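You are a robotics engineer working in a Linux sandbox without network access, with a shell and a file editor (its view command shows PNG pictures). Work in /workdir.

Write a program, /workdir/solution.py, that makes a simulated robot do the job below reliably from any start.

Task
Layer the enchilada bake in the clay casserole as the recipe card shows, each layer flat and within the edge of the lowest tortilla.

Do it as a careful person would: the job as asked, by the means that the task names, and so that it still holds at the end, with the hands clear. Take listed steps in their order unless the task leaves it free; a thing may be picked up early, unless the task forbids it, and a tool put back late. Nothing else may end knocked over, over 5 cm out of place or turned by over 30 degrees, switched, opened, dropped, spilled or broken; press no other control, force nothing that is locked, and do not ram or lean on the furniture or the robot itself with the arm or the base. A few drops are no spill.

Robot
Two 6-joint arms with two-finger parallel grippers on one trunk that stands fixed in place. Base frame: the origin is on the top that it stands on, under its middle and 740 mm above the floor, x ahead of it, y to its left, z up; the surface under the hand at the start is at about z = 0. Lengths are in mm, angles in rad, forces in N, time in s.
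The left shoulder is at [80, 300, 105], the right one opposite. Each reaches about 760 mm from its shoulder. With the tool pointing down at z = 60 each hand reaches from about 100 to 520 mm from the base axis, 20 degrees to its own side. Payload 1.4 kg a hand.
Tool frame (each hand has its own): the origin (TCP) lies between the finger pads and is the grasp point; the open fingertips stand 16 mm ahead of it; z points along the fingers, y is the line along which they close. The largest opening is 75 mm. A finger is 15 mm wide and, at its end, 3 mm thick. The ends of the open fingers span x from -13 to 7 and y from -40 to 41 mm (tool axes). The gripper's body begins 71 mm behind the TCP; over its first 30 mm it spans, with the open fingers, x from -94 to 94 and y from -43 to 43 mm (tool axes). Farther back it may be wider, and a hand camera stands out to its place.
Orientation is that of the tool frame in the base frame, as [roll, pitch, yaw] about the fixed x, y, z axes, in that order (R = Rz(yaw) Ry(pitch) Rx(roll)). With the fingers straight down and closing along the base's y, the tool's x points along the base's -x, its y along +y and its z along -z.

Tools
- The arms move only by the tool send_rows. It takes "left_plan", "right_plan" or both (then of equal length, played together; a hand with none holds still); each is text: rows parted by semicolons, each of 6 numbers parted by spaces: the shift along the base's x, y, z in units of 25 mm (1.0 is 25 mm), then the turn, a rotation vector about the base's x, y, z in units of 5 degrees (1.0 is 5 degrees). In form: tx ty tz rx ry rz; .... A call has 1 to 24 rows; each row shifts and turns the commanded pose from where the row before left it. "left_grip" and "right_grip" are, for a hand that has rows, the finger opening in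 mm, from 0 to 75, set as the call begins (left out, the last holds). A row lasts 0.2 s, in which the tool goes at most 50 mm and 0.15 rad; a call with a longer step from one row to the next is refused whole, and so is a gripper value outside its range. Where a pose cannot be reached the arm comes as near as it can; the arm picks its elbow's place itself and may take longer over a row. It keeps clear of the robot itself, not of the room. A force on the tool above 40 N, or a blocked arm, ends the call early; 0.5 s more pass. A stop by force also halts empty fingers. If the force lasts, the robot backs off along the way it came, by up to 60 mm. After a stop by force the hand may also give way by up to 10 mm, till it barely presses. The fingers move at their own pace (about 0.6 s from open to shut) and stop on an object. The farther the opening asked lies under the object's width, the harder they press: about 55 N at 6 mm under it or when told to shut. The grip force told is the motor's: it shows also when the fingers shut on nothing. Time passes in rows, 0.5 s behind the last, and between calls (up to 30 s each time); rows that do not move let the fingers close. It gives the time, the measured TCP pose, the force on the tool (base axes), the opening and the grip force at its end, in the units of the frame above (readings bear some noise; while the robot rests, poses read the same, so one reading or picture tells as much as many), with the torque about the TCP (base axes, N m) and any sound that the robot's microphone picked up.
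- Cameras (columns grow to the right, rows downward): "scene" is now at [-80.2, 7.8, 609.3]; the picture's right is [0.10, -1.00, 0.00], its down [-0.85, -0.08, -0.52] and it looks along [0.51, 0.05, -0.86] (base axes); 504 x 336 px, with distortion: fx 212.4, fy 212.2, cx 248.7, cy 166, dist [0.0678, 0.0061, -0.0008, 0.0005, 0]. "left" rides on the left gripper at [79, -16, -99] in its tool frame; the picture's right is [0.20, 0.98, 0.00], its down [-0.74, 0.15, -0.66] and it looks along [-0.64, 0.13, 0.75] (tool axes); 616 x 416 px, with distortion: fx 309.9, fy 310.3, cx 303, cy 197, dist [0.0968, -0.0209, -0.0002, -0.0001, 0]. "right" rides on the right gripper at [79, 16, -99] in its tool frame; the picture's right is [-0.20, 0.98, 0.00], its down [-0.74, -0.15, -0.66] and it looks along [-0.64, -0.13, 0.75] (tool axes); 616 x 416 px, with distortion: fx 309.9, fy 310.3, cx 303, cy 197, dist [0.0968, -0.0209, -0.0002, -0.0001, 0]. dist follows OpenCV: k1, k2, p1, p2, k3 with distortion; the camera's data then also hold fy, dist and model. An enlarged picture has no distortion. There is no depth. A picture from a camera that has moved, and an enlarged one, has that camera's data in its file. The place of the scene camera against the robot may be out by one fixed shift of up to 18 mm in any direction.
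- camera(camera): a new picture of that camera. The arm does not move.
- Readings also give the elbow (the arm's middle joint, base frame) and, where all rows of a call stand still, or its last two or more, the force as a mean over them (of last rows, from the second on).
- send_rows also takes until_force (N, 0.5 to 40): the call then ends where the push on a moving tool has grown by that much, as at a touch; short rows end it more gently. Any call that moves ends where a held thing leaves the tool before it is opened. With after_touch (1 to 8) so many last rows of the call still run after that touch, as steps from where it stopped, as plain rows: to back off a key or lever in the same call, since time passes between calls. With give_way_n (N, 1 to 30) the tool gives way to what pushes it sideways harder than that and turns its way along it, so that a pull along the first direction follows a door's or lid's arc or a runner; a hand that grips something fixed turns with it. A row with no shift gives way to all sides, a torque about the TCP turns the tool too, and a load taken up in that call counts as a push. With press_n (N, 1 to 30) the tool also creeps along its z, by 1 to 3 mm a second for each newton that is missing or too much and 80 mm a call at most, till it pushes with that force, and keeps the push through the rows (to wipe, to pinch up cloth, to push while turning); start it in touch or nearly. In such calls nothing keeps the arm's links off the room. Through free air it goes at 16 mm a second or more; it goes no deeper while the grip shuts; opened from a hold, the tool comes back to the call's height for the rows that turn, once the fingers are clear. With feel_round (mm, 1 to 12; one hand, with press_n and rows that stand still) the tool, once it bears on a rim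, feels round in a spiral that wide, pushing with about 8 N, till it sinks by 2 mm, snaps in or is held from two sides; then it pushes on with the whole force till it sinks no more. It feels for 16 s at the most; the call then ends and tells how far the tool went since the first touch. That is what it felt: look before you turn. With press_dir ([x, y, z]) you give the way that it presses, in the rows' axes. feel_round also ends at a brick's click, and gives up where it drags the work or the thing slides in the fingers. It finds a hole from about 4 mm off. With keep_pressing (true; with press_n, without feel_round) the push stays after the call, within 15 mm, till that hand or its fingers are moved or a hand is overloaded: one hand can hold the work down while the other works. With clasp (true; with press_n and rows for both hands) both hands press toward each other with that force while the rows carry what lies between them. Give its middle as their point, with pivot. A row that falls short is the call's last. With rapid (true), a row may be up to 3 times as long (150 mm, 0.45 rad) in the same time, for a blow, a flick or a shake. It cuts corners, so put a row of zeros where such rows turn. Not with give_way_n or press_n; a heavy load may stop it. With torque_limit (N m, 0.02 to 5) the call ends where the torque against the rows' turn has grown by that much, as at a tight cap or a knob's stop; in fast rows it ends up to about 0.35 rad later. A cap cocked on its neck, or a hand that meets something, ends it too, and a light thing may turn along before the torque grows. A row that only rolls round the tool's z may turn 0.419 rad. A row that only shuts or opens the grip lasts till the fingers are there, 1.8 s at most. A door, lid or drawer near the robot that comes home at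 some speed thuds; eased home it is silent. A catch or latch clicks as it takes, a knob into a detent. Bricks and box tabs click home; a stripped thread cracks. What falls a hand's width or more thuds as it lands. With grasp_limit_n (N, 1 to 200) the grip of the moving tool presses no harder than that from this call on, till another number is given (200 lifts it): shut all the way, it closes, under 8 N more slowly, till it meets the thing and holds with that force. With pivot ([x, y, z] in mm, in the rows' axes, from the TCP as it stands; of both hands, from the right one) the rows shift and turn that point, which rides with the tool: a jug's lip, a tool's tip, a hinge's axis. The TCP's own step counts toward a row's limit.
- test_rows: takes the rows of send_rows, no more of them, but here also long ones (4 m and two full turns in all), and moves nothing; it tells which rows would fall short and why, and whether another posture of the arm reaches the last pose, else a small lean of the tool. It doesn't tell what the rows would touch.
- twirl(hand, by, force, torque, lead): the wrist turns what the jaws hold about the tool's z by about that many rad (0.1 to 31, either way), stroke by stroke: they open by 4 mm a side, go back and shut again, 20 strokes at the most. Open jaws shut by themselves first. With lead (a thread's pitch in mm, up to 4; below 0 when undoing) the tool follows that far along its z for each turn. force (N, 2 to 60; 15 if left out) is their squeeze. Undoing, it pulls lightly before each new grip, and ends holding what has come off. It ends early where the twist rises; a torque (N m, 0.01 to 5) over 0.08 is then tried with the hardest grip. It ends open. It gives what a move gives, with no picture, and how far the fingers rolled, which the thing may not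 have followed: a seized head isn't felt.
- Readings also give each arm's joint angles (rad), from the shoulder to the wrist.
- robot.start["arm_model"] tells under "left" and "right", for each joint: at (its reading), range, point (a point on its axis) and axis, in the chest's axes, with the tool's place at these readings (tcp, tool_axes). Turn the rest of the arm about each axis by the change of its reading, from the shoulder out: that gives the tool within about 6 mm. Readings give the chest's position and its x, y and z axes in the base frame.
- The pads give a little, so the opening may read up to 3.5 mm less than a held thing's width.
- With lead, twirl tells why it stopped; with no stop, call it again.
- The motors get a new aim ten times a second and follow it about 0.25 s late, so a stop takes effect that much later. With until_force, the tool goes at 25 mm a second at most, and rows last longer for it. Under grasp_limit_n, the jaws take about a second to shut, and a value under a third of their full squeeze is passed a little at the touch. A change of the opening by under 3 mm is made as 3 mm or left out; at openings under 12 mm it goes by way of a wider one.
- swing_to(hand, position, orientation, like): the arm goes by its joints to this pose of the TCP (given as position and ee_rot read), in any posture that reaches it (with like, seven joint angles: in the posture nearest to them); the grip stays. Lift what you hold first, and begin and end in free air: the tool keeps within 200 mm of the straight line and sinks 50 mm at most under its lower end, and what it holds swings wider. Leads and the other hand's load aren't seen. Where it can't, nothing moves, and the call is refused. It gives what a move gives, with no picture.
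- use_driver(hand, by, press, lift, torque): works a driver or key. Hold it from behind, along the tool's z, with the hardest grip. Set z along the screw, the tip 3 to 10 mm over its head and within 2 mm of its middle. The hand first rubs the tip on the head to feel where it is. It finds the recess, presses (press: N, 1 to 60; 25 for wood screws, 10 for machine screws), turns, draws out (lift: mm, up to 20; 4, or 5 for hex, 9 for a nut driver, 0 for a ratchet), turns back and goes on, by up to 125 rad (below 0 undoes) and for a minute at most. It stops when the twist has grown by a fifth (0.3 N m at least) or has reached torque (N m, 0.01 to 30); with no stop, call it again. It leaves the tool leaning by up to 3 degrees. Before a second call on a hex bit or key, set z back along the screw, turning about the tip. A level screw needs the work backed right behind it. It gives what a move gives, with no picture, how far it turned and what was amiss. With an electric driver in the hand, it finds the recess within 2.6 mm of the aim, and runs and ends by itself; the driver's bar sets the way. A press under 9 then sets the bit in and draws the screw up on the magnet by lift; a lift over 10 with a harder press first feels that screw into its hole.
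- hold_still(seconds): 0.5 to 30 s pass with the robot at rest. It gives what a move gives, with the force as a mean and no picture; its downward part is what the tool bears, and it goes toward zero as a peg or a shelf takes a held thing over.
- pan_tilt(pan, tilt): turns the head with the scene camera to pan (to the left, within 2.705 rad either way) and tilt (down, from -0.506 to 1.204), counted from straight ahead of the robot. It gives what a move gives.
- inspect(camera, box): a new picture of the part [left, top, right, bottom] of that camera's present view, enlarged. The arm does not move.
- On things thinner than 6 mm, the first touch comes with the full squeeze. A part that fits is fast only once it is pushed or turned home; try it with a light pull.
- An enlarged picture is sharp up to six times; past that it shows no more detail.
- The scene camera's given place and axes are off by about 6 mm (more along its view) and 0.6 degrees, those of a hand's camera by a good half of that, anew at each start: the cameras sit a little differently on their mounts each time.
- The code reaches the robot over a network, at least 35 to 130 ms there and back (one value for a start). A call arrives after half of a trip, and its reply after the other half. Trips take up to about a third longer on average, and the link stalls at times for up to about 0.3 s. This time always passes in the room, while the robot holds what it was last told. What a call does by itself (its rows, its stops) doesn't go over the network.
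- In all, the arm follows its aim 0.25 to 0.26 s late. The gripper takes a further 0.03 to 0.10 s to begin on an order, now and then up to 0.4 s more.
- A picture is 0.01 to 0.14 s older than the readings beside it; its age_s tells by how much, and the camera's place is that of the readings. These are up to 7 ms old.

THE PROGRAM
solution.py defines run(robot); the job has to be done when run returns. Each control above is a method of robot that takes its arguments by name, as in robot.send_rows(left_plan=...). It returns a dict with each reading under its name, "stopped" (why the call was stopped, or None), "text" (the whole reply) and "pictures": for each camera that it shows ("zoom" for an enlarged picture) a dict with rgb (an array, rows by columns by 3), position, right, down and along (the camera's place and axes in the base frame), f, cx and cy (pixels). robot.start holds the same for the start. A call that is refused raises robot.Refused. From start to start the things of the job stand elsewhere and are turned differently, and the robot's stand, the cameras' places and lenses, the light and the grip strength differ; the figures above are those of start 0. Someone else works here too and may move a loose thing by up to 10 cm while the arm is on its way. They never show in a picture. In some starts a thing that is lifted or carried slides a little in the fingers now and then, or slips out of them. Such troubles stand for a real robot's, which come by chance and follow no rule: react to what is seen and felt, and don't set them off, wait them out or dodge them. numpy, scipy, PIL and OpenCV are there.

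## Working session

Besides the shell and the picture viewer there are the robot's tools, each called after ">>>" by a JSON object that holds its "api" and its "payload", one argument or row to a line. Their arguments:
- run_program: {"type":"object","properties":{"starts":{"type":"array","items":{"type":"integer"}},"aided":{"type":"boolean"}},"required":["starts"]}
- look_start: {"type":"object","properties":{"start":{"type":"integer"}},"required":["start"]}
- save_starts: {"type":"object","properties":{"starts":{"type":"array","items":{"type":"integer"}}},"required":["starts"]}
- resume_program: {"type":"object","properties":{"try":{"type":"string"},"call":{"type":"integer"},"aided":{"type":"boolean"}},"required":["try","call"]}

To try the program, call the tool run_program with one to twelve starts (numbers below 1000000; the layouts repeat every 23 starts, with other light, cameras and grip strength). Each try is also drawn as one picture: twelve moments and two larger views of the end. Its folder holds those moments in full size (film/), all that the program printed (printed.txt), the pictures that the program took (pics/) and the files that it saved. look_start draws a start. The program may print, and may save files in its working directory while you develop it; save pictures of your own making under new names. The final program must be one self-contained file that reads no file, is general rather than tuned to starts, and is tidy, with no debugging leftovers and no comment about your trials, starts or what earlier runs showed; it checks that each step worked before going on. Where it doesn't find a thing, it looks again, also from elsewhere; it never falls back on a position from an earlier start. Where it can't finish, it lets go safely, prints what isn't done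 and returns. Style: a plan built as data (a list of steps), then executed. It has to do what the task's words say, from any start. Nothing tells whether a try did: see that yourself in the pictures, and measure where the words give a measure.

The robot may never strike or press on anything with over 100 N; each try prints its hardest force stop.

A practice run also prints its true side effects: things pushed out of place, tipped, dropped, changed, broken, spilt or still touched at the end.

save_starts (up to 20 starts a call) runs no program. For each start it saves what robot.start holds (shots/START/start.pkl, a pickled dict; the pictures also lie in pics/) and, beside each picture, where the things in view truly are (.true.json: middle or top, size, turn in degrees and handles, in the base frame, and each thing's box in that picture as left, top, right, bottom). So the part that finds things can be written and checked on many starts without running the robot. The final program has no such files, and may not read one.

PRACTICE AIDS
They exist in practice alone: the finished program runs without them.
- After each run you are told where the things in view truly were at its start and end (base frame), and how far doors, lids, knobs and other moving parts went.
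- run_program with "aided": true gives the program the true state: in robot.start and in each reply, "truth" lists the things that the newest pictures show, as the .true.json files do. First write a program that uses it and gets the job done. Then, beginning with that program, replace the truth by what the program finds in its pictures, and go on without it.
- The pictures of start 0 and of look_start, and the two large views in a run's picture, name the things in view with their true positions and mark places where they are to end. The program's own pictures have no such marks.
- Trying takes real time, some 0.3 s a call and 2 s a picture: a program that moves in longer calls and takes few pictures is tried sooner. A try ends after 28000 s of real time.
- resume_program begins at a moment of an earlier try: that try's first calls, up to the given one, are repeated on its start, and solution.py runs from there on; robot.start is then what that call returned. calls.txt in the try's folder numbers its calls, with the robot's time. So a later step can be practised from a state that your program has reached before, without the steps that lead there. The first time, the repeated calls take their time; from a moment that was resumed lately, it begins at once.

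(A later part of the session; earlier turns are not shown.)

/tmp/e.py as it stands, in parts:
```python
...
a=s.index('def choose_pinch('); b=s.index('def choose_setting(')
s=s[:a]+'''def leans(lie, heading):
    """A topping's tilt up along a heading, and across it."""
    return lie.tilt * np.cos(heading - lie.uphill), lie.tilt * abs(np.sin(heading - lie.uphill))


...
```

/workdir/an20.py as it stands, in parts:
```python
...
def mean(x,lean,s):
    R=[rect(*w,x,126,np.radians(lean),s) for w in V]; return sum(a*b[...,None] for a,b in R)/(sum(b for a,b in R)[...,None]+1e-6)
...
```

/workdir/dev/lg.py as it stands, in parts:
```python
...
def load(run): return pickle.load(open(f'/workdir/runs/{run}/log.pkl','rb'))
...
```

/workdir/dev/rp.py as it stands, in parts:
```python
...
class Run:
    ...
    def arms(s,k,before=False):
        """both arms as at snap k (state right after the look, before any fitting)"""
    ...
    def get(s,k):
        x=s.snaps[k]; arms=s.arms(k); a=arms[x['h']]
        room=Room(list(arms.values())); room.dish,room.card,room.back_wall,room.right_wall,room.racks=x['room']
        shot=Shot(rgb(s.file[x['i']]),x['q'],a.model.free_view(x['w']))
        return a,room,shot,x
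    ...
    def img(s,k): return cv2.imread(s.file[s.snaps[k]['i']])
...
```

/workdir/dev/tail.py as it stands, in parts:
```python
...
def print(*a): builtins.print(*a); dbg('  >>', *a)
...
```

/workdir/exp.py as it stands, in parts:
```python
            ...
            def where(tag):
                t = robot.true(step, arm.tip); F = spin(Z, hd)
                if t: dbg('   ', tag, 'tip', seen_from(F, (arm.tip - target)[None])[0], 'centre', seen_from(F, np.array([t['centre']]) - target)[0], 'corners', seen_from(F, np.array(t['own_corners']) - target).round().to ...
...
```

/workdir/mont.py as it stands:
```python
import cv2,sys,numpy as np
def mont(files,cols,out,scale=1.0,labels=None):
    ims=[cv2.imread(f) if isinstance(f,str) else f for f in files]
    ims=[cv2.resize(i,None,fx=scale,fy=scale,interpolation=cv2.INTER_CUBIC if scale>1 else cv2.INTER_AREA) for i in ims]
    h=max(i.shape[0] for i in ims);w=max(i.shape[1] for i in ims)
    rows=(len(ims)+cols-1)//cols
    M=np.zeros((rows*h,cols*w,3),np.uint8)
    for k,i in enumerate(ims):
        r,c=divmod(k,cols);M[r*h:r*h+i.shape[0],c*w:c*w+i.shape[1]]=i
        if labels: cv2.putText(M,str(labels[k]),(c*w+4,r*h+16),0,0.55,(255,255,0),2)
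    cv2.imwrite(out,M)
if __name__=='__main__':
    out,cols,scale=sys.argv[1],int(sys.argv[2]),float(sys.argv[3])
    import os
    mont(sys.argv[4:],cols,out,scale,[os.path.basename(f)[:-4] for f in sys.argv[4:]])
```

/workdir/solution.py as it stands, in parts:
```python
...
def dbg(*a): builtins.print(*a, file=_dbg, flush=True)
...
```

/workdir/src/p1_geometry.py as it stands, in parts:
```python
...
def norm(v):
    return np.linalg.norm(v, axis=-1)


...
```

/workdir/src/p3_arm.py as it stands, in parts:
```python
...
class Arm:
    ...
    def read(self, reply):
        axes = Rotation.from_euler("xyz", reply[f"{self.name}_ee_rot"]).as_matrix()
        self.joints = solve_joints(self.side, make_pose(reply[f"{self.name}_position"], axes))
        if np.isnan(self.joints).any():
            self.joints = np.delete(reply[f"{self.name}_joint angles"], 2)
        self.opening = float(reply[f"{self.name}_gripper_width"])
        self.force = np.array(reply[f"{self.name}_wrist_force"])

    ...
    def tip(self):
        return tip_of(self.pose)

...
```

```bash
cd /workdir; cat > /tmp/a.py <<'E'
exec(open('dev/rp.py').read())
r=Run('017_start3')
for i in range(208,241):
    c=r.calls[i]; T=c[3].get('truth') or []
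    print(i,c[0][:4],c[1].get('right_grip',''),c[3].get('right_position'),[(t['name'][:2],t['centre']) for t in T if norm(np.array(t['centre'][:2])-[253,-217])<90 and t['name'][:2] in('ch','mu')])
ks=[k for k,x in enumerate(r.snaps) if x['fn'][0]=='set_topping' and 'mush' in x['step']]
mont([r.img(k) for k in ks]+[r.img(ks[-1]+1)],3,'/tmp/m.png',0.8,ks+[0])
E
python /tmp/a.py | cut -c1-220
```

```text
208 send  [595.1, -542.2, 54.5] [('ch', [256.0, -215.0, 10.0]), ('mu', [258.0, -186.0, 16.0])]
209 send  [271.6, -266.0, 95.4] [('ch', [256.0, -215.0, 10.0]), ('mu', [258.0, -186.0, 16.0]), ('mu', [273.0, -263.0, 87.0])]
210 send  [262.4, -257.4, 82.7] [('ch', [256.0, -215.0, 10.0]), ('mu', [258.0, -186.0, 16.0]), ('mu', [263.0, -254.0, 74.0])]
211 send  [262.3, -257.4, 82.6] [('ch', [256.0, -215.0, 10.0]), ('mu', [258.0, -186.0, 16.0]), ('mu', [263.0, -254.0, 74.0])]
212 came  None [('ch', [256.0, -215.0, 10.0]), ('mu', [258.0, -186.0, 16.0]), ('mu', [263.0, -254.0, 74.0])]
213 send  [278.9, -240.6, 25.2] [('ch', [256.0, -215.0, 10.0]), ('mu', [258.0, -186.0, 16.0]), ('mu', [280.0, -237.0, 17.0])]
214 send 45.6 [278.5, -240.4, 24.3] [('ch', [256.0, -215.0, 10.0]), ('mu', [258.0, -186.0, 16.0]), ('mu', [280.0, -237.0, 16.0])]
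215 send  [264.2, -256.7, 85.9] [('ch', [256.0, -215.0, 10.0]), ('mu', [258.0, -186.0, 16.0]), ('mu', [280.0, -237.0, 16.0])]
216 send  [264.3, -256.8, 85.9] [('ch', [256.0, -215.0, 10.0]), ('mu', [258.0, -186.0, 16.0]), ('mu', [280.0, -237.0, 16.0])]
217 came  None [('ch', [256.0, -215.0, 10.0]), ('mu', [258.0, -186.0, 16.0]), ('mu', [280.0, -237.0, 16.0])]
218 send 0.0 [526.5, -436.8, 143.3] [('ch', [256.0, -215.0, 10.0]), ('mu', [258.0, -186.0, 16.0]), ('mu', [280.0, -237.0, 16.0])]
219 send 0.0 [604.2, -608.6, 95.0] [('ch', [256.0, -215.0, 10.0]), ('mu', [258.0, -186.0, 16.0]), ('mu', [280.0, -237.0, 16.0])]
220 send  [604.2, -608.6, 95.2] [('ch', [256.0, -215.0, 10.0]), ('mu', [258.0, -186.0, 16.0]), ('mu', [280.0, -237.0, 16.0])]
221 came  None [('ch', [256.0, -215.0, 10.0]), ('mu', [258.0, -186.0, 16.0]), ('mu', [280.0, -237.0, 16.0])]
222 send 53.5 [590.6, -588.3, 57.9] [('ch', [256.0, -215.0, 10.0]), ('mu', [258.0, -186.0, 16.0]), ('mu', [280.0, -237.0, 16.0])]
223 send  [590.8, -588.0, 58.0] [('ch', [256.0, -215.0, 10.0]), ('mu', [258.0, -186.0, 16.0]), ('mu', [280.0, -237.0, 16.0])]
224 came  None [('ch', [256.0, -215.0, 10.0]), ('mu', [258.0, -186.0, 16.0]), ('mu', [280.0, -237.0, 16.0])]
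225 send  [605.2, -590.3, 31.8] [('ch', [256.0, -215.0, 10.0]), ('mu', [258.0, -186.0, 16.0]), ('mu', [280.0, -237.0, 16.0])]
226 send  [609.5, -590.4, 34.8] [('ch', [256.0, -215.0, 10.0]), ('mu', [258.0, -186.0, 16.0]), ('mu', [280.0, -237.0, 16.0])]
227 send  [607.3, -590.6, 33.6] [('ch', [256.0, -215.0, 10.0]), ('mu', [258.0, -186.0, 16.0]), ('mu', [280.0, -237.0, 16.0])]
228 send  [611.6, -592.3, 15.9] [('ch', [256.0, -215.0, 10.0]), ('mu', [258.0, -186.0, 16.0]), ('mu', [280.0, -237.0, 16.0])]
229 send  [612.9, -594.5, 16.8] [('ch', [256.0, -215.0, 10.0]), ('mu', [258.0, -186.0, 16.0]), ('mu', [280.0, -237.0, 16.0])]
230 send  [613.2, -593.0, 16.3] [('ch', [256.0, -215.0, 10.0]), ('mu', [258.0, -186.0, 16.0]), ('mu', [280.0, -237.0, 16.0])]
231 send 0.0 [614.6, -592.4, 15.6] [('ch', [256.0, -215.0, 10.0]), ('mu', [258.0, -186.0, 16.0]), ('mu', [280.0, -237.0, 16.0])]
232 send  [591.3, -583.4, 53.3] [('ch', [256.0, -215.0, 10.0]), ('mu', [258.0, -186.0, 16.0]), ('mu', [280.0, -237.0, 16.0])]
233 send  [210.5, -258.3, 85.4] [('ch', [256.0, -215.0, 10.0]), ('mu', [258.0, -186.0, 16.0]), ('mu', [280.0, -237.0, 16.0]), ('mu', [213.0, -251.0, 73.0])]
234 send  [210.4, -258.3, 85.4] [('ch', [256.0, -215.0, 10.0]), ('mu', [258.0, -186.0, 16.0]), ('mu', [280.0, -237.0, 16.0]), ('mu', [213.0, -251.0, 73.0])]
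235 came  None [('ch', [256.0, -215.0, 10.0]), ('mu', [258.0, -186.0, 16.0]), ('mu', [280.0, -237.0, 16.0]), ('mu', [213.0, -251.0, 73.0])]
236 send  [220.5, -235.5, 27.6] [('ch', [256.0, -215.0, 10.0]), ('mu', [258.0, -186.0, 16.0]), ('mu', [280.0, -237.0, 16.0]), ('mu', [223.0, -226.0, 16.0])]
237 send  [221.0, -236.0, 27.2] [('ch', [271.0, -214.0, 10.0]), ('mu', [271.0, -185.0, 16.0]), ('mu', [296.0, -235.0, 16.0]), ('mu', [223.0, -226.0, 16.0])]
238 send 41.3 [221.2, -235.9, 27.2] [('ch', [274.0, -213.0, 10.0]), ('mu', [274.0, -185.0, 16.0]), ('mu', [300.0, -234.0, 16.0]), ('mu', [222.0, -226.0, 17.0])]
239 send  [212.0, -257.5, 86.0] [('ch', [274.0, -213.0, 10.0]), ('mu', [274.0, -185.0, 16.0]), ('mu', [300.0, -234.0, 16.0]), ('mu', [222.0, -226.0, 17.0])]
240 send  [212.1, -257.7, 86.5] [('ch', [274.0, -213.0, 10.0]), ('mu', [274.0, -185.0, 16.0]), ('mu', [300.0, -234.0, 16.0]), ('mu', [222.0, -226.0, 17.0])]
```

View /tmp/m.png

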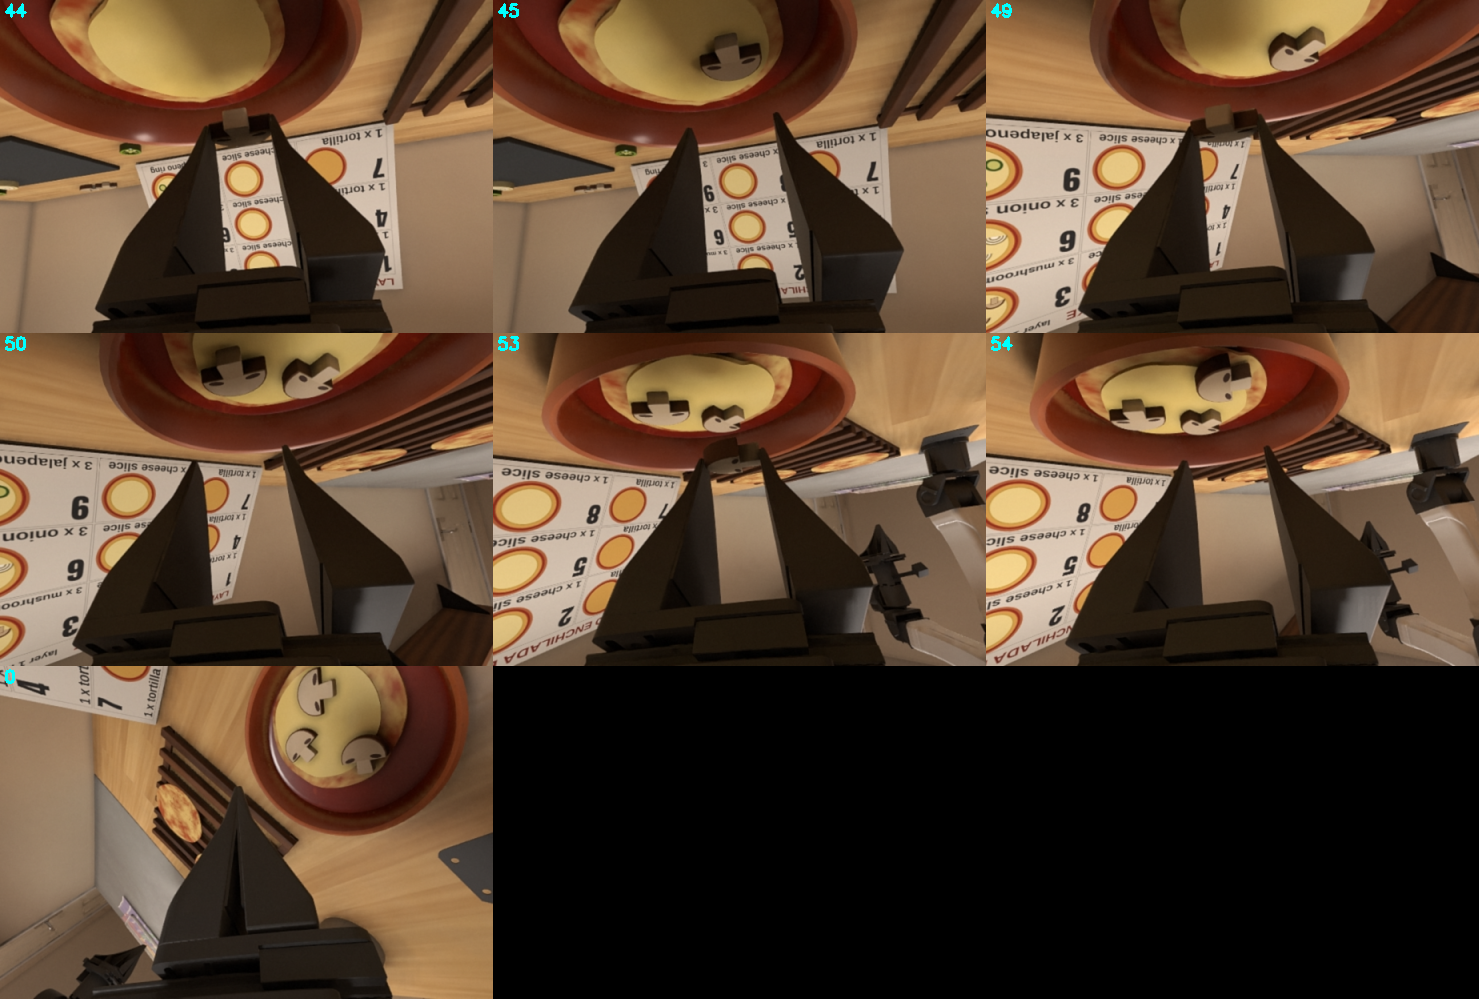

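```bash
cd /workdir; cat > dev/drops.py <<'E'
exec(open('dev/rp.py').read())
out=[]
for d in sorted(glob.glob('runs/%s*'%sys.argv[1])):
    r=Run(d[5:]); N=pickle.load(open(r.dir+'/notes.pkl','rb'))
    for k,x in enumerate(r.snaps):
        if x['fn'][0]!='set_topping' or x['held']: continue
        h=x['h']; i=x['i']; j=max(j for j in range(i) if r.calls[j][1].get(h+'_grip'))
        nm=r.snaps[k-1]['held'][:4]; a=r.arms(k)[h]; rep=r.calls[j-1][3]
        a.read(rep); tip=a.tip
        near=lambda j,p:min([t for t in r.calls[j][3]['truth'] if nm in t['name']],key=lambda t:norm(t['centre']-p),default=None)
        t0=near(j-1,tip)
        if t0 is None or norm(t0['centre']-tip)>25: continue
        t1=near(i,np.array(t0['centre']))
        off=[n for n in N if n[0]=='choose_setting' and n[1]<j][-1][4]['offset']
        out.append((nm,int(d[14:]),h[0],t0['centre'][2]-t1['centre'][2],tip[2]-(x['height']+10+off[2]),t1['centre'][2]-5-x['height'],norm((np.array(t1['centre'])-t0['centre'])[:2]),t0.get('tilt'),t1.get('tilt')))
for nm in ('mush','onio','jala'):
    o=[x for x in out if x[0]==nm]; A=np.array([x[3:] for x in o],float)
    print(nm,len(o),'drop,shortfall,rest-h,moved,tilt0,tilt1 mean',A.mean(0),'sd',A.std(0)); print('  drops',sorted((int(x[3]),x[1],round(x[6])) for x in o))
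E
python dev/drops.py 017
```

```text
mush 36 drop,shortfall,rest-h,moved,tilt0,tilt1 mean [ 4.7 -0.1  0.7  0.5  1.1  1.5] sd [3.1 1.4 1.9 0.6 1.3 4.1]
  drops [(-1, 3, 1), (0, 11, 1), (1, 3, 0), (1, 3, 0), (1, 7, 0), (1, 15, 1), (1, 15, 1), (1, 15, 2), (2, 9, 0), (2, 14, 0), (3, 11, 1), (3, 21, 0), (4, 1, 0), (4, 1, 0), (4, 17, 0), (4, 17, 1), (5, 2, 0), (5, 8, 0), (5, 9, 1), (5, 14, 1), (5, 21, 0), (6, 4, 0), (6, 7, 1), (6, 7, 1), (6, 8, 0), (6, 9, 0), (6, 11, 0), (6, 14, 1), (7, 2, 1), (7, 4, 0), (8, 2, 0), (8, 21, 0), (9, 1, 0), (9, 4, 0), (9, 17, 1), (14, 8, 1)]
onio 33 drop,shortfall,rest-h,moved,tilt0,tilt1 mean [5.3 0.2 1.2 0.5 1.  1.5] sd [2.4 1.3 1.3 0.6 1.6 2.3]
  drops [(0, 9, 1), (1, 15, 1), (2, 15, 1), (2, 17, 1), (3, 3, 0), (3, 7, 0), (3, 9, 0), (3, 14, 0), (4, 7, 0), (4, 11, 1), (4, 17, 0), (4, 21, 0), (5, 3, 0), (5, 11, 1), (5, 14, 1), (5, 17, 0), (6, 2, 0), (6, 3, 1), (6, 4, 0), (6, 4, 0), (6, 8, 0), (6, 8, 1), (6, 21, 0), (7, 2, 0), (7, 4, 1), (7, 11, 1), (8, 1, 1), (8, 1, 1), (8, 1, 1), (8, 9, 0), (8, 14, 0), (8, 15, 1), (11, 8, 1)]
jala 24 drop,shortfall,rest-h,moved,tilt0,tilt1 mean [ 3.9 -0.1  1.4  0.7  1.3  1.9] sd [2.8 1.9 1.3 0.9 1.1 1.7]
  drops [(-1, 3, 2), (-1, 15, 4), (0, 3, 2), (0, 9, 1), (1, 3, 1), (1, 9, 1), (2, 9, 1), (2, 15, 0), (2, 17, 0), (3, 4, 0), (4, 4, 0), (5, 1, 0), (5, 1, 1), (5, 17, 1), (6, 8, 0), (6, 14, 0), (6, 14, 0), (6, 14, 0), (6, 17, 0), (7, 1, 0), (7, 4, 1), (7, 8, 1), (7, 8, 1), (8, 15, 0)]
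```

```bash
cd /workdir; cat > /tmp/a.py <<'E'
import numpy as np,re,glob
o=np.load('/tmp/hang.npy'); R=np.where(np.isin(o[:,0],(1,4,7)),69.1,56.2)
depth=R-np.hypot(o[:,10],o[:,12])
W={}
for f in glob.glob('runs/017*/dbg.txt'):
    for l in open(f):
        if l.startswith('== layer'): L=int(l[9])
        if l.startswith('   held') and 'tip' in l: W[L,int(f.split('/')[1][9:])]=float(l.split()[-1])
w=np.array([W[int(a),int(b)] for a,b in o[:,:2]])
for i in np.argsort(depth): print('%.0f/p%.0f/w%.1f:%.0f>%.0f'%(depth[i],o[i,6],w[i],o[i,12],o[i,14]),end='  ')
print()
for lo,hi in((0,14),(14,17),(17,20),(20,30)):
    s=(depth>=lo)&(depth<hi); print(lo,hi,s.sum(),np.sqrt(((o[s,14]-o[s,12])**2).mean()).round(1),np.sqrt((o[s,14]**2).mean()).round(1))
print(np.polyfit(o[:,13],o[:,14],1),(o[:,14]-np.polyval(np.polyfit(o[:,13],o[:,14],1),o[:,13])).std())
E
python /tmp/a.py; head -c 1500 runs/006_start13/dbg.txt 2>/dev/null; grep -n "press_n" runs/006_start13/solution.py | head
```

```text
7/p69/w1.1:-2>-1  8/p65/w1.2:-8>-17  10/p69/w1.4:-1>-1  10/p69/w1.4:0>-0  11/p69/w1.6:3>7  12/p69/w1.5:-1>0  13/p69/w1.7:1>-11  13/p69/w1.4:1>1  13/p69/w1.4:-1>-6  13/p65/w1.6:-1>-7  14/p57/w1.7:14>15  14/p57/w1.4:-7>-14  14/p65/w1.7:0>-6  15/p57/w1.7:0>-2  15/p65/w1.8:2>8  15/p69/w1.6:3>-1  15/p65/w1.5:-0>-15  16/p69/w1.7:1>-1  16/p65/w1.6:-5>-10  16/p69/w1.4:10>-3  16/p57/w1.8:-1>-3  16/p57/w1.7:-5>-4  16/p65/w1.5:-3>-10  17/p69/w1.6:-1>-11  17/p61/w1.6:-9>-10  17/p57/w1.6:6>8  17/p57/w1.7:-1>-3  17/p57/w1.8:9>8  17/p57/w1.7:1>-3  17/p57/w1.6:-5>-4  17/p57/w1.7:2>-1  17/p57/w1.7:6>3  17/p57/w1.6:-6>-6  18/p57/w1.6:-4>-4  18/p57/w1.7:0>-4  18/p69/w1.7:5>7  18/p65/w1.7:-2>-8  18/p57/w1.7:-8>-7  18/p57/w1.6:1>1  18/p57/w1.6:-1>-3  18/p57/w1.6:-1>-3  18/p57/w1.7:1>-4  18/p57/w1.6:4>3  18/p57/w1.5:1>-0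  18/p61/w1.8:2>4  18/p57/w1.7:3>1  19/p57/w1.6:1>-2  19/p57/w1.8:-3>-3  19/p57/w1.7:2>0  19/p65/w1.7:1>3  19/p57/w1.5:3>-5  20/p57/w1.7:2>-1  20/p57/w1.7:4>8  20/p57/w1.7:-14>-12  20/p57/w1.8:1>-0  20/p57/w1.7:-4>1  20/p57/w1.6:0>3  21/p57/w1.7:-9>-10  21/p57/w1.8:1>7  21/p57/w1.7:-2>4  21/p57/w1.7:3>4  21/p57/w1.7:4>2  22/p57/w1.9:11>3  23/p57/w1.7:0>2  
0 14 13 5.4 8.7
14 17 13 7.0 7.9
17 20 26 3.0 4.1
20 30 12 4.2 5.8
[ 0.79848703 -2.18362274] 4.533509813282721
97:        g.grip(h,op,4,press_n=F); g.show(h,'press'); print(g.r['text'][-200:])
98:        g.grip(h,0,5,press_n=F); g.show(h,'shut'); g.zoom(c+[0,0,40],300)
```

```bash
cd /workdir; cat dev/dry.py; cat dryall.sh; ls shots | tr '\n' ' '; sed -n 80,110p runs/006_start13/solution.py; cat runs/006_start13/printed.txt | head -40 | cut -c1-200
```

```text
"""Planning-only run: kinematic robot, perception replaced by the truth."""
import sys,os,glob,pickle,time; sys.path.insert(0,'/workdir/dev')
n=int(sys.argv[1]); os.makedirs(f'/workdir/tmp/f{n}',exist_ok=True); os.chdir(f'/workdir/tmp/f{n}')
exec(''.join(open(f).read() for f in sorted(glob.glob('/workdir/src/p*.py'))+['/workdir/dev/log.py','/workdir/dev/tail.py']))
from fake import Fake
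T=[t for t in pickle.load(open('/workdir/tmp/layouts.pkl','rb'))[n%23]]
rng=np.random.default_rng(n)
KINDS={'tort':TORTILLA,'chee':CHEESE,'cass':DISH,'mush':MUSHROOM,'onio':ONION,'jala':JALAPENO}
W=[(k,np.array(t['centre'],float),np.radians(t.get('yaw',0))) for t in T for s,k in KINDS.items() if s in t['name']]
W=[(k,at_height(c,k.height) if k in ROUNDS else c+5*UP,y) for k,c,y in W]
for k in TOPPINGS:
    if sum(w[0] is k for w in W)<3: W.append((k,[w[1] for w in W if w[0] is DISH][0]*[1,1,0]+[150,-330,10],0.))
dish=[c for k,c,y in W if k is DISH][0]; dx,dy=(-90,-350) if dish[1]<-100 else (0,-100) if dish[1]<80 else (0,0)
def see(m,shot,kinds,far):
    cam=m.camera(shot.joints); out=[]
    for k,c,y in W:
        if k in kinds and lookup(shot.free,m.project(cam,ring(c,k.radius,12))).mean()>.5 and norm(c-place_of(cam))<far:
            l=m.nearest(k,c,5) or m.add(k,c); l.yaw,l.support=y,1; out.append(l)
    return out
def spot_rounds(m,shot,rough=False): see(m,shot,ROUNDS,450)
def follow_rounds(m,shot): return []
def spot_toppings(m,shot,room,c,half,step=1):
    v=TopView(m,shot,at_height(c,14),half,4,.3); v.seen&=room.open_table(v.places,v.eye); room.looks+=v.shows_well(TABLE); out=[]
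    for k,p,y in W:
        if k in TOPPINGS and lookup(v.seen,(ring(p,k.radius,12)-v.places[0,0])[:,1::-1]/4).mean()>.8 and (v.eye-p)[2]>.45*norm(v.eye-p):
            l=m.nearest(k,p,5) or m.add(k,p); l.yaw,l.support,l.lie=y,1,lie_of(p); out.append(l)
    return out
def follow_topping(*a): return True
def lie_of(p):
    b=np.array([t for t in T if 'board' in t['name']][0]['centre']); t=min(T,key=lambda t:norm(t['centre']-p+5*UP)); d=abs(p-b)[:2]-[87.5,120]; i=d.argmax()
    up=bearing(np.eye(3)[i]*(b-p)); return Lie(up,d[i]+5*np.sin(np.radians(t.get('tilt',0))),np.radians(t.get('tilt',0)),p[2])
def find_card(v,r): return shift([*{0:(550,130),1:(546,36),3:(502,-206),6:(544,154),7:(554,149),9:(547,150),10:(541,44)}.get(n%23,(545+dx,126+dy)),0]),1
def find_wall(v,r,a,b,o): return ((-350-(-475+dy)) if o[1] else 250+dx*2/3),1
def find_slats(m,sh,l,about):
    rack=[t for t in T if ('long' if l.kind is CHEESE else 'square') in t['name']]
    return (np.radians(rack[0]['yaw']+90) if rack else 0.),rng.uniform(-22,22)
Calibration.fit_fingers=lambda *a:None; Calibration.fit_rounds=lambda *a:None
_f=Cook.forget
def forget(c,k,p):
    if c.busy.tip[Z]<30: W[:]=[w for w in W if not(w[0] is k and norm(w[1]-p)<10)]
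    _f(c,k,p)
Cook.forget=forget
for nm in ('check_sheet',): pass
run(Fake(n))
#!/bin/bash
export OMP_NUM_THREADS=1
seq 0 22 | xargs -P2 -I{} sh -c 'python3 /workdir/dev/dry.py {} >/dev/null 2>&1'
for n in $(seq 0 22); do echo "$n: $(tail -1 /workdir/tmp/f$n/dbg.txt) minp $(grep pinch /workdir/tmp/f$n/dbg.txt | sed 's/.* p \([0-9]*\) .*clear \[\(.*\)\]/\1(\2)/' | sort -n | head -2 | tr '\n' ' ') left $(grep -c 'pinch left' /workdir/tmp/f$n/dbg.txt)"; grep -E ">>|Error" /workdir/tmp/f$n/dbg.txt | grep -v layered | cut -c1-120 | uniq -c | head -5; done
0 1 10 11 12 13 14 15 16 17 18 19 2 20 21 22 23 24 25 26 27 28 29 3 30 31 32 33 34 35 36 37 38 39 4 5 6 7 8 9         c=s.robot.start['pictures']['scene']; v=np.array(p)-c['position']; d=v@c['along']
        x,y=v@c['right']/d,v@c['down']/d; k=1+c['dist'][0]*(x*x+y*y)
        u,w=c['cx']+c['f']*x*k,c['cy']+c['f']*y*k; hw=c['f']*size/d/2
        b=[int(max(0,u-hw)),int(max(0,w-hw*2/3)),int(min(503,u+hw)),int(min(335,w+hw*2/3))]
        r=s.robot.inspect(camera='scene',box=b); s.truth=r.get('truth'); return r['pictures']['zoom']
    def sheets(s,name):
        for t in s.truth or []:
            if name in t['name']: print('   ',{k:v for k,v in t.items() if k not in ('box','corners')})
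def save(): pickle.dump(LOG,open('log.pkl','wb'))
def run(robot):
    g=Rig(robot); h='left'
    T=[t for t in robot.start['truth'] if 'tortilla' in t['name']]
    c=np.array(max(T,key=lambda t:t['centre'][0])['centre'])
    for yaw,op,F in ((0,40,6),(90,40,6),(0,24,10)):
        R=tool(yaw,90)
        g.go(h,c+[0,0,40],R,grip=op); g.show(h,'above')
        g.go(h,c+[0,0,0],R,step=3,until_force=4); g.show(h,'touch')
        g.grip(h,op,4,press_n=F); g.show(h,'press'); print(g.r['text'][-200:])
        g.grip(h,0,5,press_n=F); g.show(h,'shut'); g.zoom(c+[0,0,40],300)
        g.cmd[h]=g.pose(h)
        g.go(h,g.cmd[h][0]+[0,0,60],step=8); g.show(h,'up'); g.zoom(c+[0,0,40],300);g.sheets('tort')
        if max(t['top_z'] for t in g.truth if 'tort' in t['name'])>40:
            g.snap(h)
            g.go(h,g.cmd[h][0]+[0,0,-55],step=5); g.show(h,'down'); g.zoom(c+[0,0,40],300)
            g.grip(h,40,3); g.go(h,g.cmd[h][0]+[0,0,60],step=8); g.zoom(c+[0,0,40],300);g.sheets('tort')
    save()
above t 1.8 p [368.5 398.   56.6] p-cmd [ 1.5 -3.  -2.4] rot-cmd [-0.3  0.6 -0.1] F [6.0, 0.6, 1.2] w 40.0 0.1
  stopped: stopped in row 12 (left hand): the force on the tool changed by as much as was asked; the commanded pose now lies on the row's line, as far along as the tool got
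touch t 4.8 p [369.1 398.5  36.4] p-cmd [0. 0. 0.] rot-cmd [0. 0. 0.] F [0.5, -0.4, 1.4] w 40.0 0.4
press t 6.2 p [369.3 398.9  35.6] p-cmd [ 0.2  0.4 -0.8] rot-cmd [-0.1 -0.  -0. ] F [2.2, 0.0, 6.3] w 40.0 0.0
[195.9, -298.9, 342.0]
left joints allow a turn about the tool's z of: [1.745, -2.443]
chest position: [-0.1, -0.1, 105.0]
chest axes: [[1.0, 0.0, 0.0001], [0.0, 1.0, 0.0001], [-0.0001, -0.0001, 1.0]]
shut t 9.9 p [370.4 399.   17.3] p-cmd [  1.3   0.5 -19.1] rot-cmd [-0.2 -0.1 -0. ] F [2.8, 0.3, 7.9] w 0.0 38.7
up t 12.2 p [365.4 397.3  57.3] p-cmd [ -5.   -1.7 -20. ] rot-cmd [-0.5  1.8 -0. ] F [0.3, -1.6, -4.0] w 0.0 38.5
    {'name': 'sauced tortilla', 'centre': [218.0, 320.0, 19.0], 'top_z': 19.0, 'own_corners': [[266.0, 271.0, 18.0], [267.0, 368.0, 19.0], [170.0, 370.0, 19.0], [169.0, 272.0, 19.0]], 'lies_open': 1.0
    {'name': 'sauced tortilla', 'centre': [220.0, 486.0, 19.0], 'top_z': 19.0, 'own_corners': [[287.0, 469.0, 19.0], [238.0, 552.0, 19.0], [153.0, 504.0, 19.0], [203.0, 419.0, 19.0]], 'lies_open': 1.0
    {'name': 'sauced tortilla', 'centre': [368.0, 419.0, 18.0], 'top_z': 44.0, 'own_corners': [[436.0, 427.0, 24.0], [353.0, 477.0, 19.0], [302.0, 403.0, 6.0], [382.0, 384.0, 42.0]], 'lies_open': 0.79
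down t 15.3 p [370.2 399.1  17.6] p-cmd [-0.2  0.1 -4.7] rot-cmd [-0.  -0.  -0.1] F [2.1, -0.4, 5.0] w 0.0 38.7
    {'name': 'sauced tortilla', 'centre': [219.0, 316.0, 29.0], 'top_z': 38.0, 'own_corners': [[267.0, 268.0, 35.0], [267.0, 365.0, 35.0], [170.0, 365.0, 22.0], [171.0, 267.0, 22.0]], 'lies_open': 1.0
    {'name': 'sauced tortilla', 'centre': [218.0, 482.0, 29.0], 'top_z': 38.0, 'own_corners': [[284.0, 466.0, 38.0], [234.0, 548.0, 31.0], [151.0, 499.0, 20.0], [202.0, 414.0, 27.0]], 'lies_open': 1.0
    {'name': 'sauced tortilla', 'centre': [364.0, 416.0, 50.0], 'top_z': 75.0, 'own_corners': [[432.0, 424.0, 60.0], [349.0, 474.0, 47.0], [300.0, 401.0, 30.0], [379.0, 373.0, 74.0]], 'lies_open': 0.8
above t 27.7 p [362.9 403.3  42. ] p-cmd [ -4.1   2.3 -17. ] rot-cmd [-0.6  1.2 -0.5] F [4.0, 2.5, 0.3] w 40.0 0.1
  stopped: stopped in row 6 (left hand): the force on the tool changed by as much as was asked; the commanded pose now lies on the row's line, as far along as the tool got
touch t 29.6 p [365.9 404.5  35.8] p-cmd [0. 0. 0.] rot-cmd [0. 0. 0.] F [0.1, 0.6, 0.0] w 40.0 0.1
press t 31.0 p [365.9 404.2  35.3] p-cmd [ 0.  -0.3 -0.5] rot-cmd [-0.2 -0.2  0.1] F [1.4, 1.6, 6.0] w 39.8 0.0
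[195.9, -298.9, 342.0]
left joints allow a turn about the tool's z of: [3.316, -0.873]
chest position: [-0.1, -0.1, 105.0]
chest axes: [[1.0, 0.0, 0.0001], [0.0, 1.0, 0.0001], [-0.0001, -0.0001, 1.0]]
shut t 33.1 p [374.8 405.5  34.9] p-cmd [ 8.9  1.  -0.9] rot-cmd [-0.3 -2.7  0.2] F [2.9, 1.2, 8.5] w 0.2 50.3
up t 35.5 p [363.  401.   75.9] p-cmd [-11.8  -4.5 -19. ] rot-cmd [-1.1  3.5 -0. ] F [-3.5, -1.4, -2.9] w 0.0 49.9
    {'name': 'sauced tortilla', 'centre': [283.0, 264.0, 19.0], 'top_z': 19.0, 'own_corners': [[348.0, 244.0, 19.0], [303.0, 330.0, 19.0], [217.0, 285.0, 19.0], [262.0, 198.0, 19.0]], 'lies_open': 1.0
    {'name': 'sauced tortilla', 'centre': [199.0, 403.0, 18.0], 'top_z': 20.0, 'own_corners': [[264.0, 425.0, 19.0], [176.0, 467.0, 19.0], [133.0, 380.0, 19.0], [220.0, 340.0, 5.0]], 'lies_open': 1.0}
    {'name': 'sauced tortilla', 'centre': [343.0, 397.0, 36.0], 'top_z': 67.0, 'own_corners': [[381.0, 446.0, 21.0], [287.0, 422.0, 13.0], [331.0, 348.0, 17.0], [392.0, 376.0, 57.0]], 'lies_open': 0.7
down t 38.6 p [367.  402.5  35.2] p-cmd [-7.8 -3.  -4.7] rot-cmd [-0.4  1.9 -0. ] F [0.4, 1.0, 5.5] w 0.0 50.1
    {'name': 'sauced tortilla', 'centre': [283.0, 264.0, 19.0], 'top_z': 19.0, 'own_corners': [[348.0, 244.0, 19.0], [303.0, 330.0, 19.0], [217.0, 285.0, 19.0], [262.0, 198.0, 19.0]], 'lies_open': 1.0
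    {'name': 'sauced tortilla', 'centre': [199.0, 403.0, 18.0], 'top_z': 20.0, 'own_corners': [[264.0, 425.0, 19.0], [176.0, 467.0, 19.0], [133.0, 380.0, 19.0], [221.0, 340.0, 5.0]], 'lies_open': 1.0}
    {'name': 'sauced tortilla', 'centre': [346.0, 402.0, 17.0], 'top_z': 25.0, 'own_corners': [[378.0, 460.0, 10.0], [286.0, 430.0, 13.0], [318.0, 341.0, 18.0], [408.0, 376.0, 18.0]], 'lies_open': 1.0
above t 46.6 p [357.3 399.   45.7] p-cmd [ -9.7  -2.  -13.3] rot-cmd [2.2 0.2 0.9] F [3.3, 1.4, 1.1] w 24.0 0.0
  stopped: stopped in row 7 (left hand): the force on the tool changed by as much as was asked; the commanded pose now lies on the row's line, as far along as the tool got
touch t 48.6 p [356.4 398.   37.2] p-cmd [0. 0. 0.] rot-cmd [0. 0. 0.] F [-1.5, -0.4, 0.2] w 24.0 0.1
press t 50.0 p [357.4 398.5  36.2] p-cmd [ 1.   0.5 -1. ] rot-cmd [ 0.  -0.2 -0.1] F [3.5, 2.1, 9.8] w 24.0 0.0
[195.9, -298.9, 342.0]
left joints allow a turn about the tool's z of: [1.745, -2.443]
```

```bash
cd /workdir; cat > /tmp/a.py <<'E'
import pickle,numpy as np
for run,k in (('015_start5',None),('017_start9',None)):
    st,calls=pickle.load(open(f'runs/{run}/log.pkl','rb'))
    k=[i for i,c in enumerate(calls) if c[3].get('stopped') and 'left the' in c[3]['stopped']][0]
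    for i in range(k-3,k+2):
        n,kw,tag,r=calls[i]; p=r.get('right_position')
        print(run,i,n,len(kw.get('right_plan','').split(';')),r.get('time'),p,r.get('right_gripper_width'),r.get('right_gripper_force'),[(t['centre'],t.get('tilt')) for t in r.get('truth') or [] if 'mush' in t['name'] and p and np.hypot(t['centre'][0]-p[0],t['centre'][1]-p[1])<110])
    print(calls[k][3]['text'][:300])
E
python /tmp/a.py; grep -B6 -A3 "left the tool" runs/008_start13/dbg.txt | cut -c1-200
```

```text
015_start5 135 send_rows 2 203.6 [535.8, -300.7, 26.9] 53.9 0.0 [([541.0, -303.0, 13.0], 0), ([621.0, -233.0, 5.0], 0)]
015_start5 136 send_rows 2 206.0 [537.6, -300.2, 30.7] 30.4 4.0 [([541.0, -302.0, 13.0], 0), ([621.0, -233.0, 5.0], 0)]
015_start5 137 send_rows 4 207.4 [525.3, -300.7, 70.6] 30.4 4.6 [([529.0, -302.0, 53.0], 1)]
015_start5 138 send_rows 19 212.0 [357.7, 27.3, 81.9] 0.0 16.0 [([412.0, -5.0, 5.0], 0)]
015_start5 139 send_rows 2 213.6 [357.2, 27.6, 82.0] 13.9 0.1 [([412.0, -5.0, 5.0], 0)]
time: 212.0
left_position: [205.4, 453.6, 176.3]
left_ee_rot: [3.124, 0.27, -2.325]
left_wrist_force: [0.8, 0.4, 1.2]
left_ft_torque: [-0.01, 0.0, 0.0]
left_gripper_width: 0.0
left_gripper_force: 39.1
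left_joint angles: [-0.798, -0.288, 0.0, 1.854, 1.306, 1.593, 0.017]
left_elbow: [22.0, 261.1, 358.
017_start9 157 send_rows 3 252.0 [685.2, -116.7, 26.6] 56.4 0.1 [([694.0, -117.0, 5.0], 0)]
017_start9 158 send_rows 2 253.0 [683.7, -118.3, 22.3] 56.4 0.1 [([694.0, -117.0, 5.0], 0)]
017_start9 159 send_rows 2 255.3 [682.4, -117.2, 19.8] 33.0 9.7 [([694.0, -116.0, 5.0], 0)]
017_start9 160 send_rows 5 257.0 [666.6, -124.7, 51.5] 15.1 0.0 [([701.0, -113.0, 5.0], 0)]
017_start9 161 send_rows 6 258.9 [666.7, -124.5, 103.5] 0.5 0.1 [([701.0, -113.0, 5.0], 0)]
time: 257.0
left_position: [207.4, 459.3, 177.4]
left_ee_rot: [-3.129, 0.293, -2.325]
left_wrist_force: [0.8, 0.5, 0.3]
left_ft_torque: [-0.01, 0.0, 0.02]
left_gripper_width: 0.0
left_gripper_force: 43.8
left_joint angles: [-0.834, -0.286, 0.0, 1.85, 1.286, 1.552, -0.017]
left_elbow: [23.0, 259.9, 3
    tort c [218.0, 320.0, 19.0] top 19.0 open 1.0 z [18.0, 19.0, 19.0, 19.0]
    tort c [220.0, 486.0, 19.0] top 19.0 open 1.0 z [19.0, 19.0, 19.0, 19.0]
    tort c [372.0, 400.0, 19.0] top 19.0 open 1.0 z [19.0, 19.0, 19.0, 19.0]
above t 27.3 p [219.8 468.8  42. ] p-cmd [-2.2  1.5  3.4] rot-cmd [0.5 0.2 0.1] F [-0.1, -0.3, 0.9] w 24.0 0.0
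press t 28.7 p [221.4 470.2  37.1] p-cmd [-0.6  2.9 14.5] rot-cmd [ 0.7  0.1 -0. ] F [-0.2, 1.8, 12.6] w 24.0 0.6
shut t 30.4 p [220.6 469.1  37.2] p-cmd [-1.4  1.8 14.6] rot-cmd [ 0.5  0.2 -0. ] F [0.3, 2.4, 13.3] w 0.0 29.4
  stopped: stopped in row 5 (left hand): the held thing left the tool; the commanded pose is now the measured one
up t 32.5 p [219.3 467.   59.9] p-cmd [0. 0. 0.] rot-cmd [0. 0. 0.] F [0.7, 0.1, 0.0] w 0.0 29.8
    tort c [222.0, 484.0, 19.0] top 23.0 open 1.0 z [19.0, 19.0, 19.0, 20.0]
mid t 39.9 p [306.6 106.8  62.3] p-cmd [-0.2 -1.8  4.8] rot-cmd [-0.6 -0.5 -0.2] F [1.5, -0.3, 3.0] w 0.0 29.6
```

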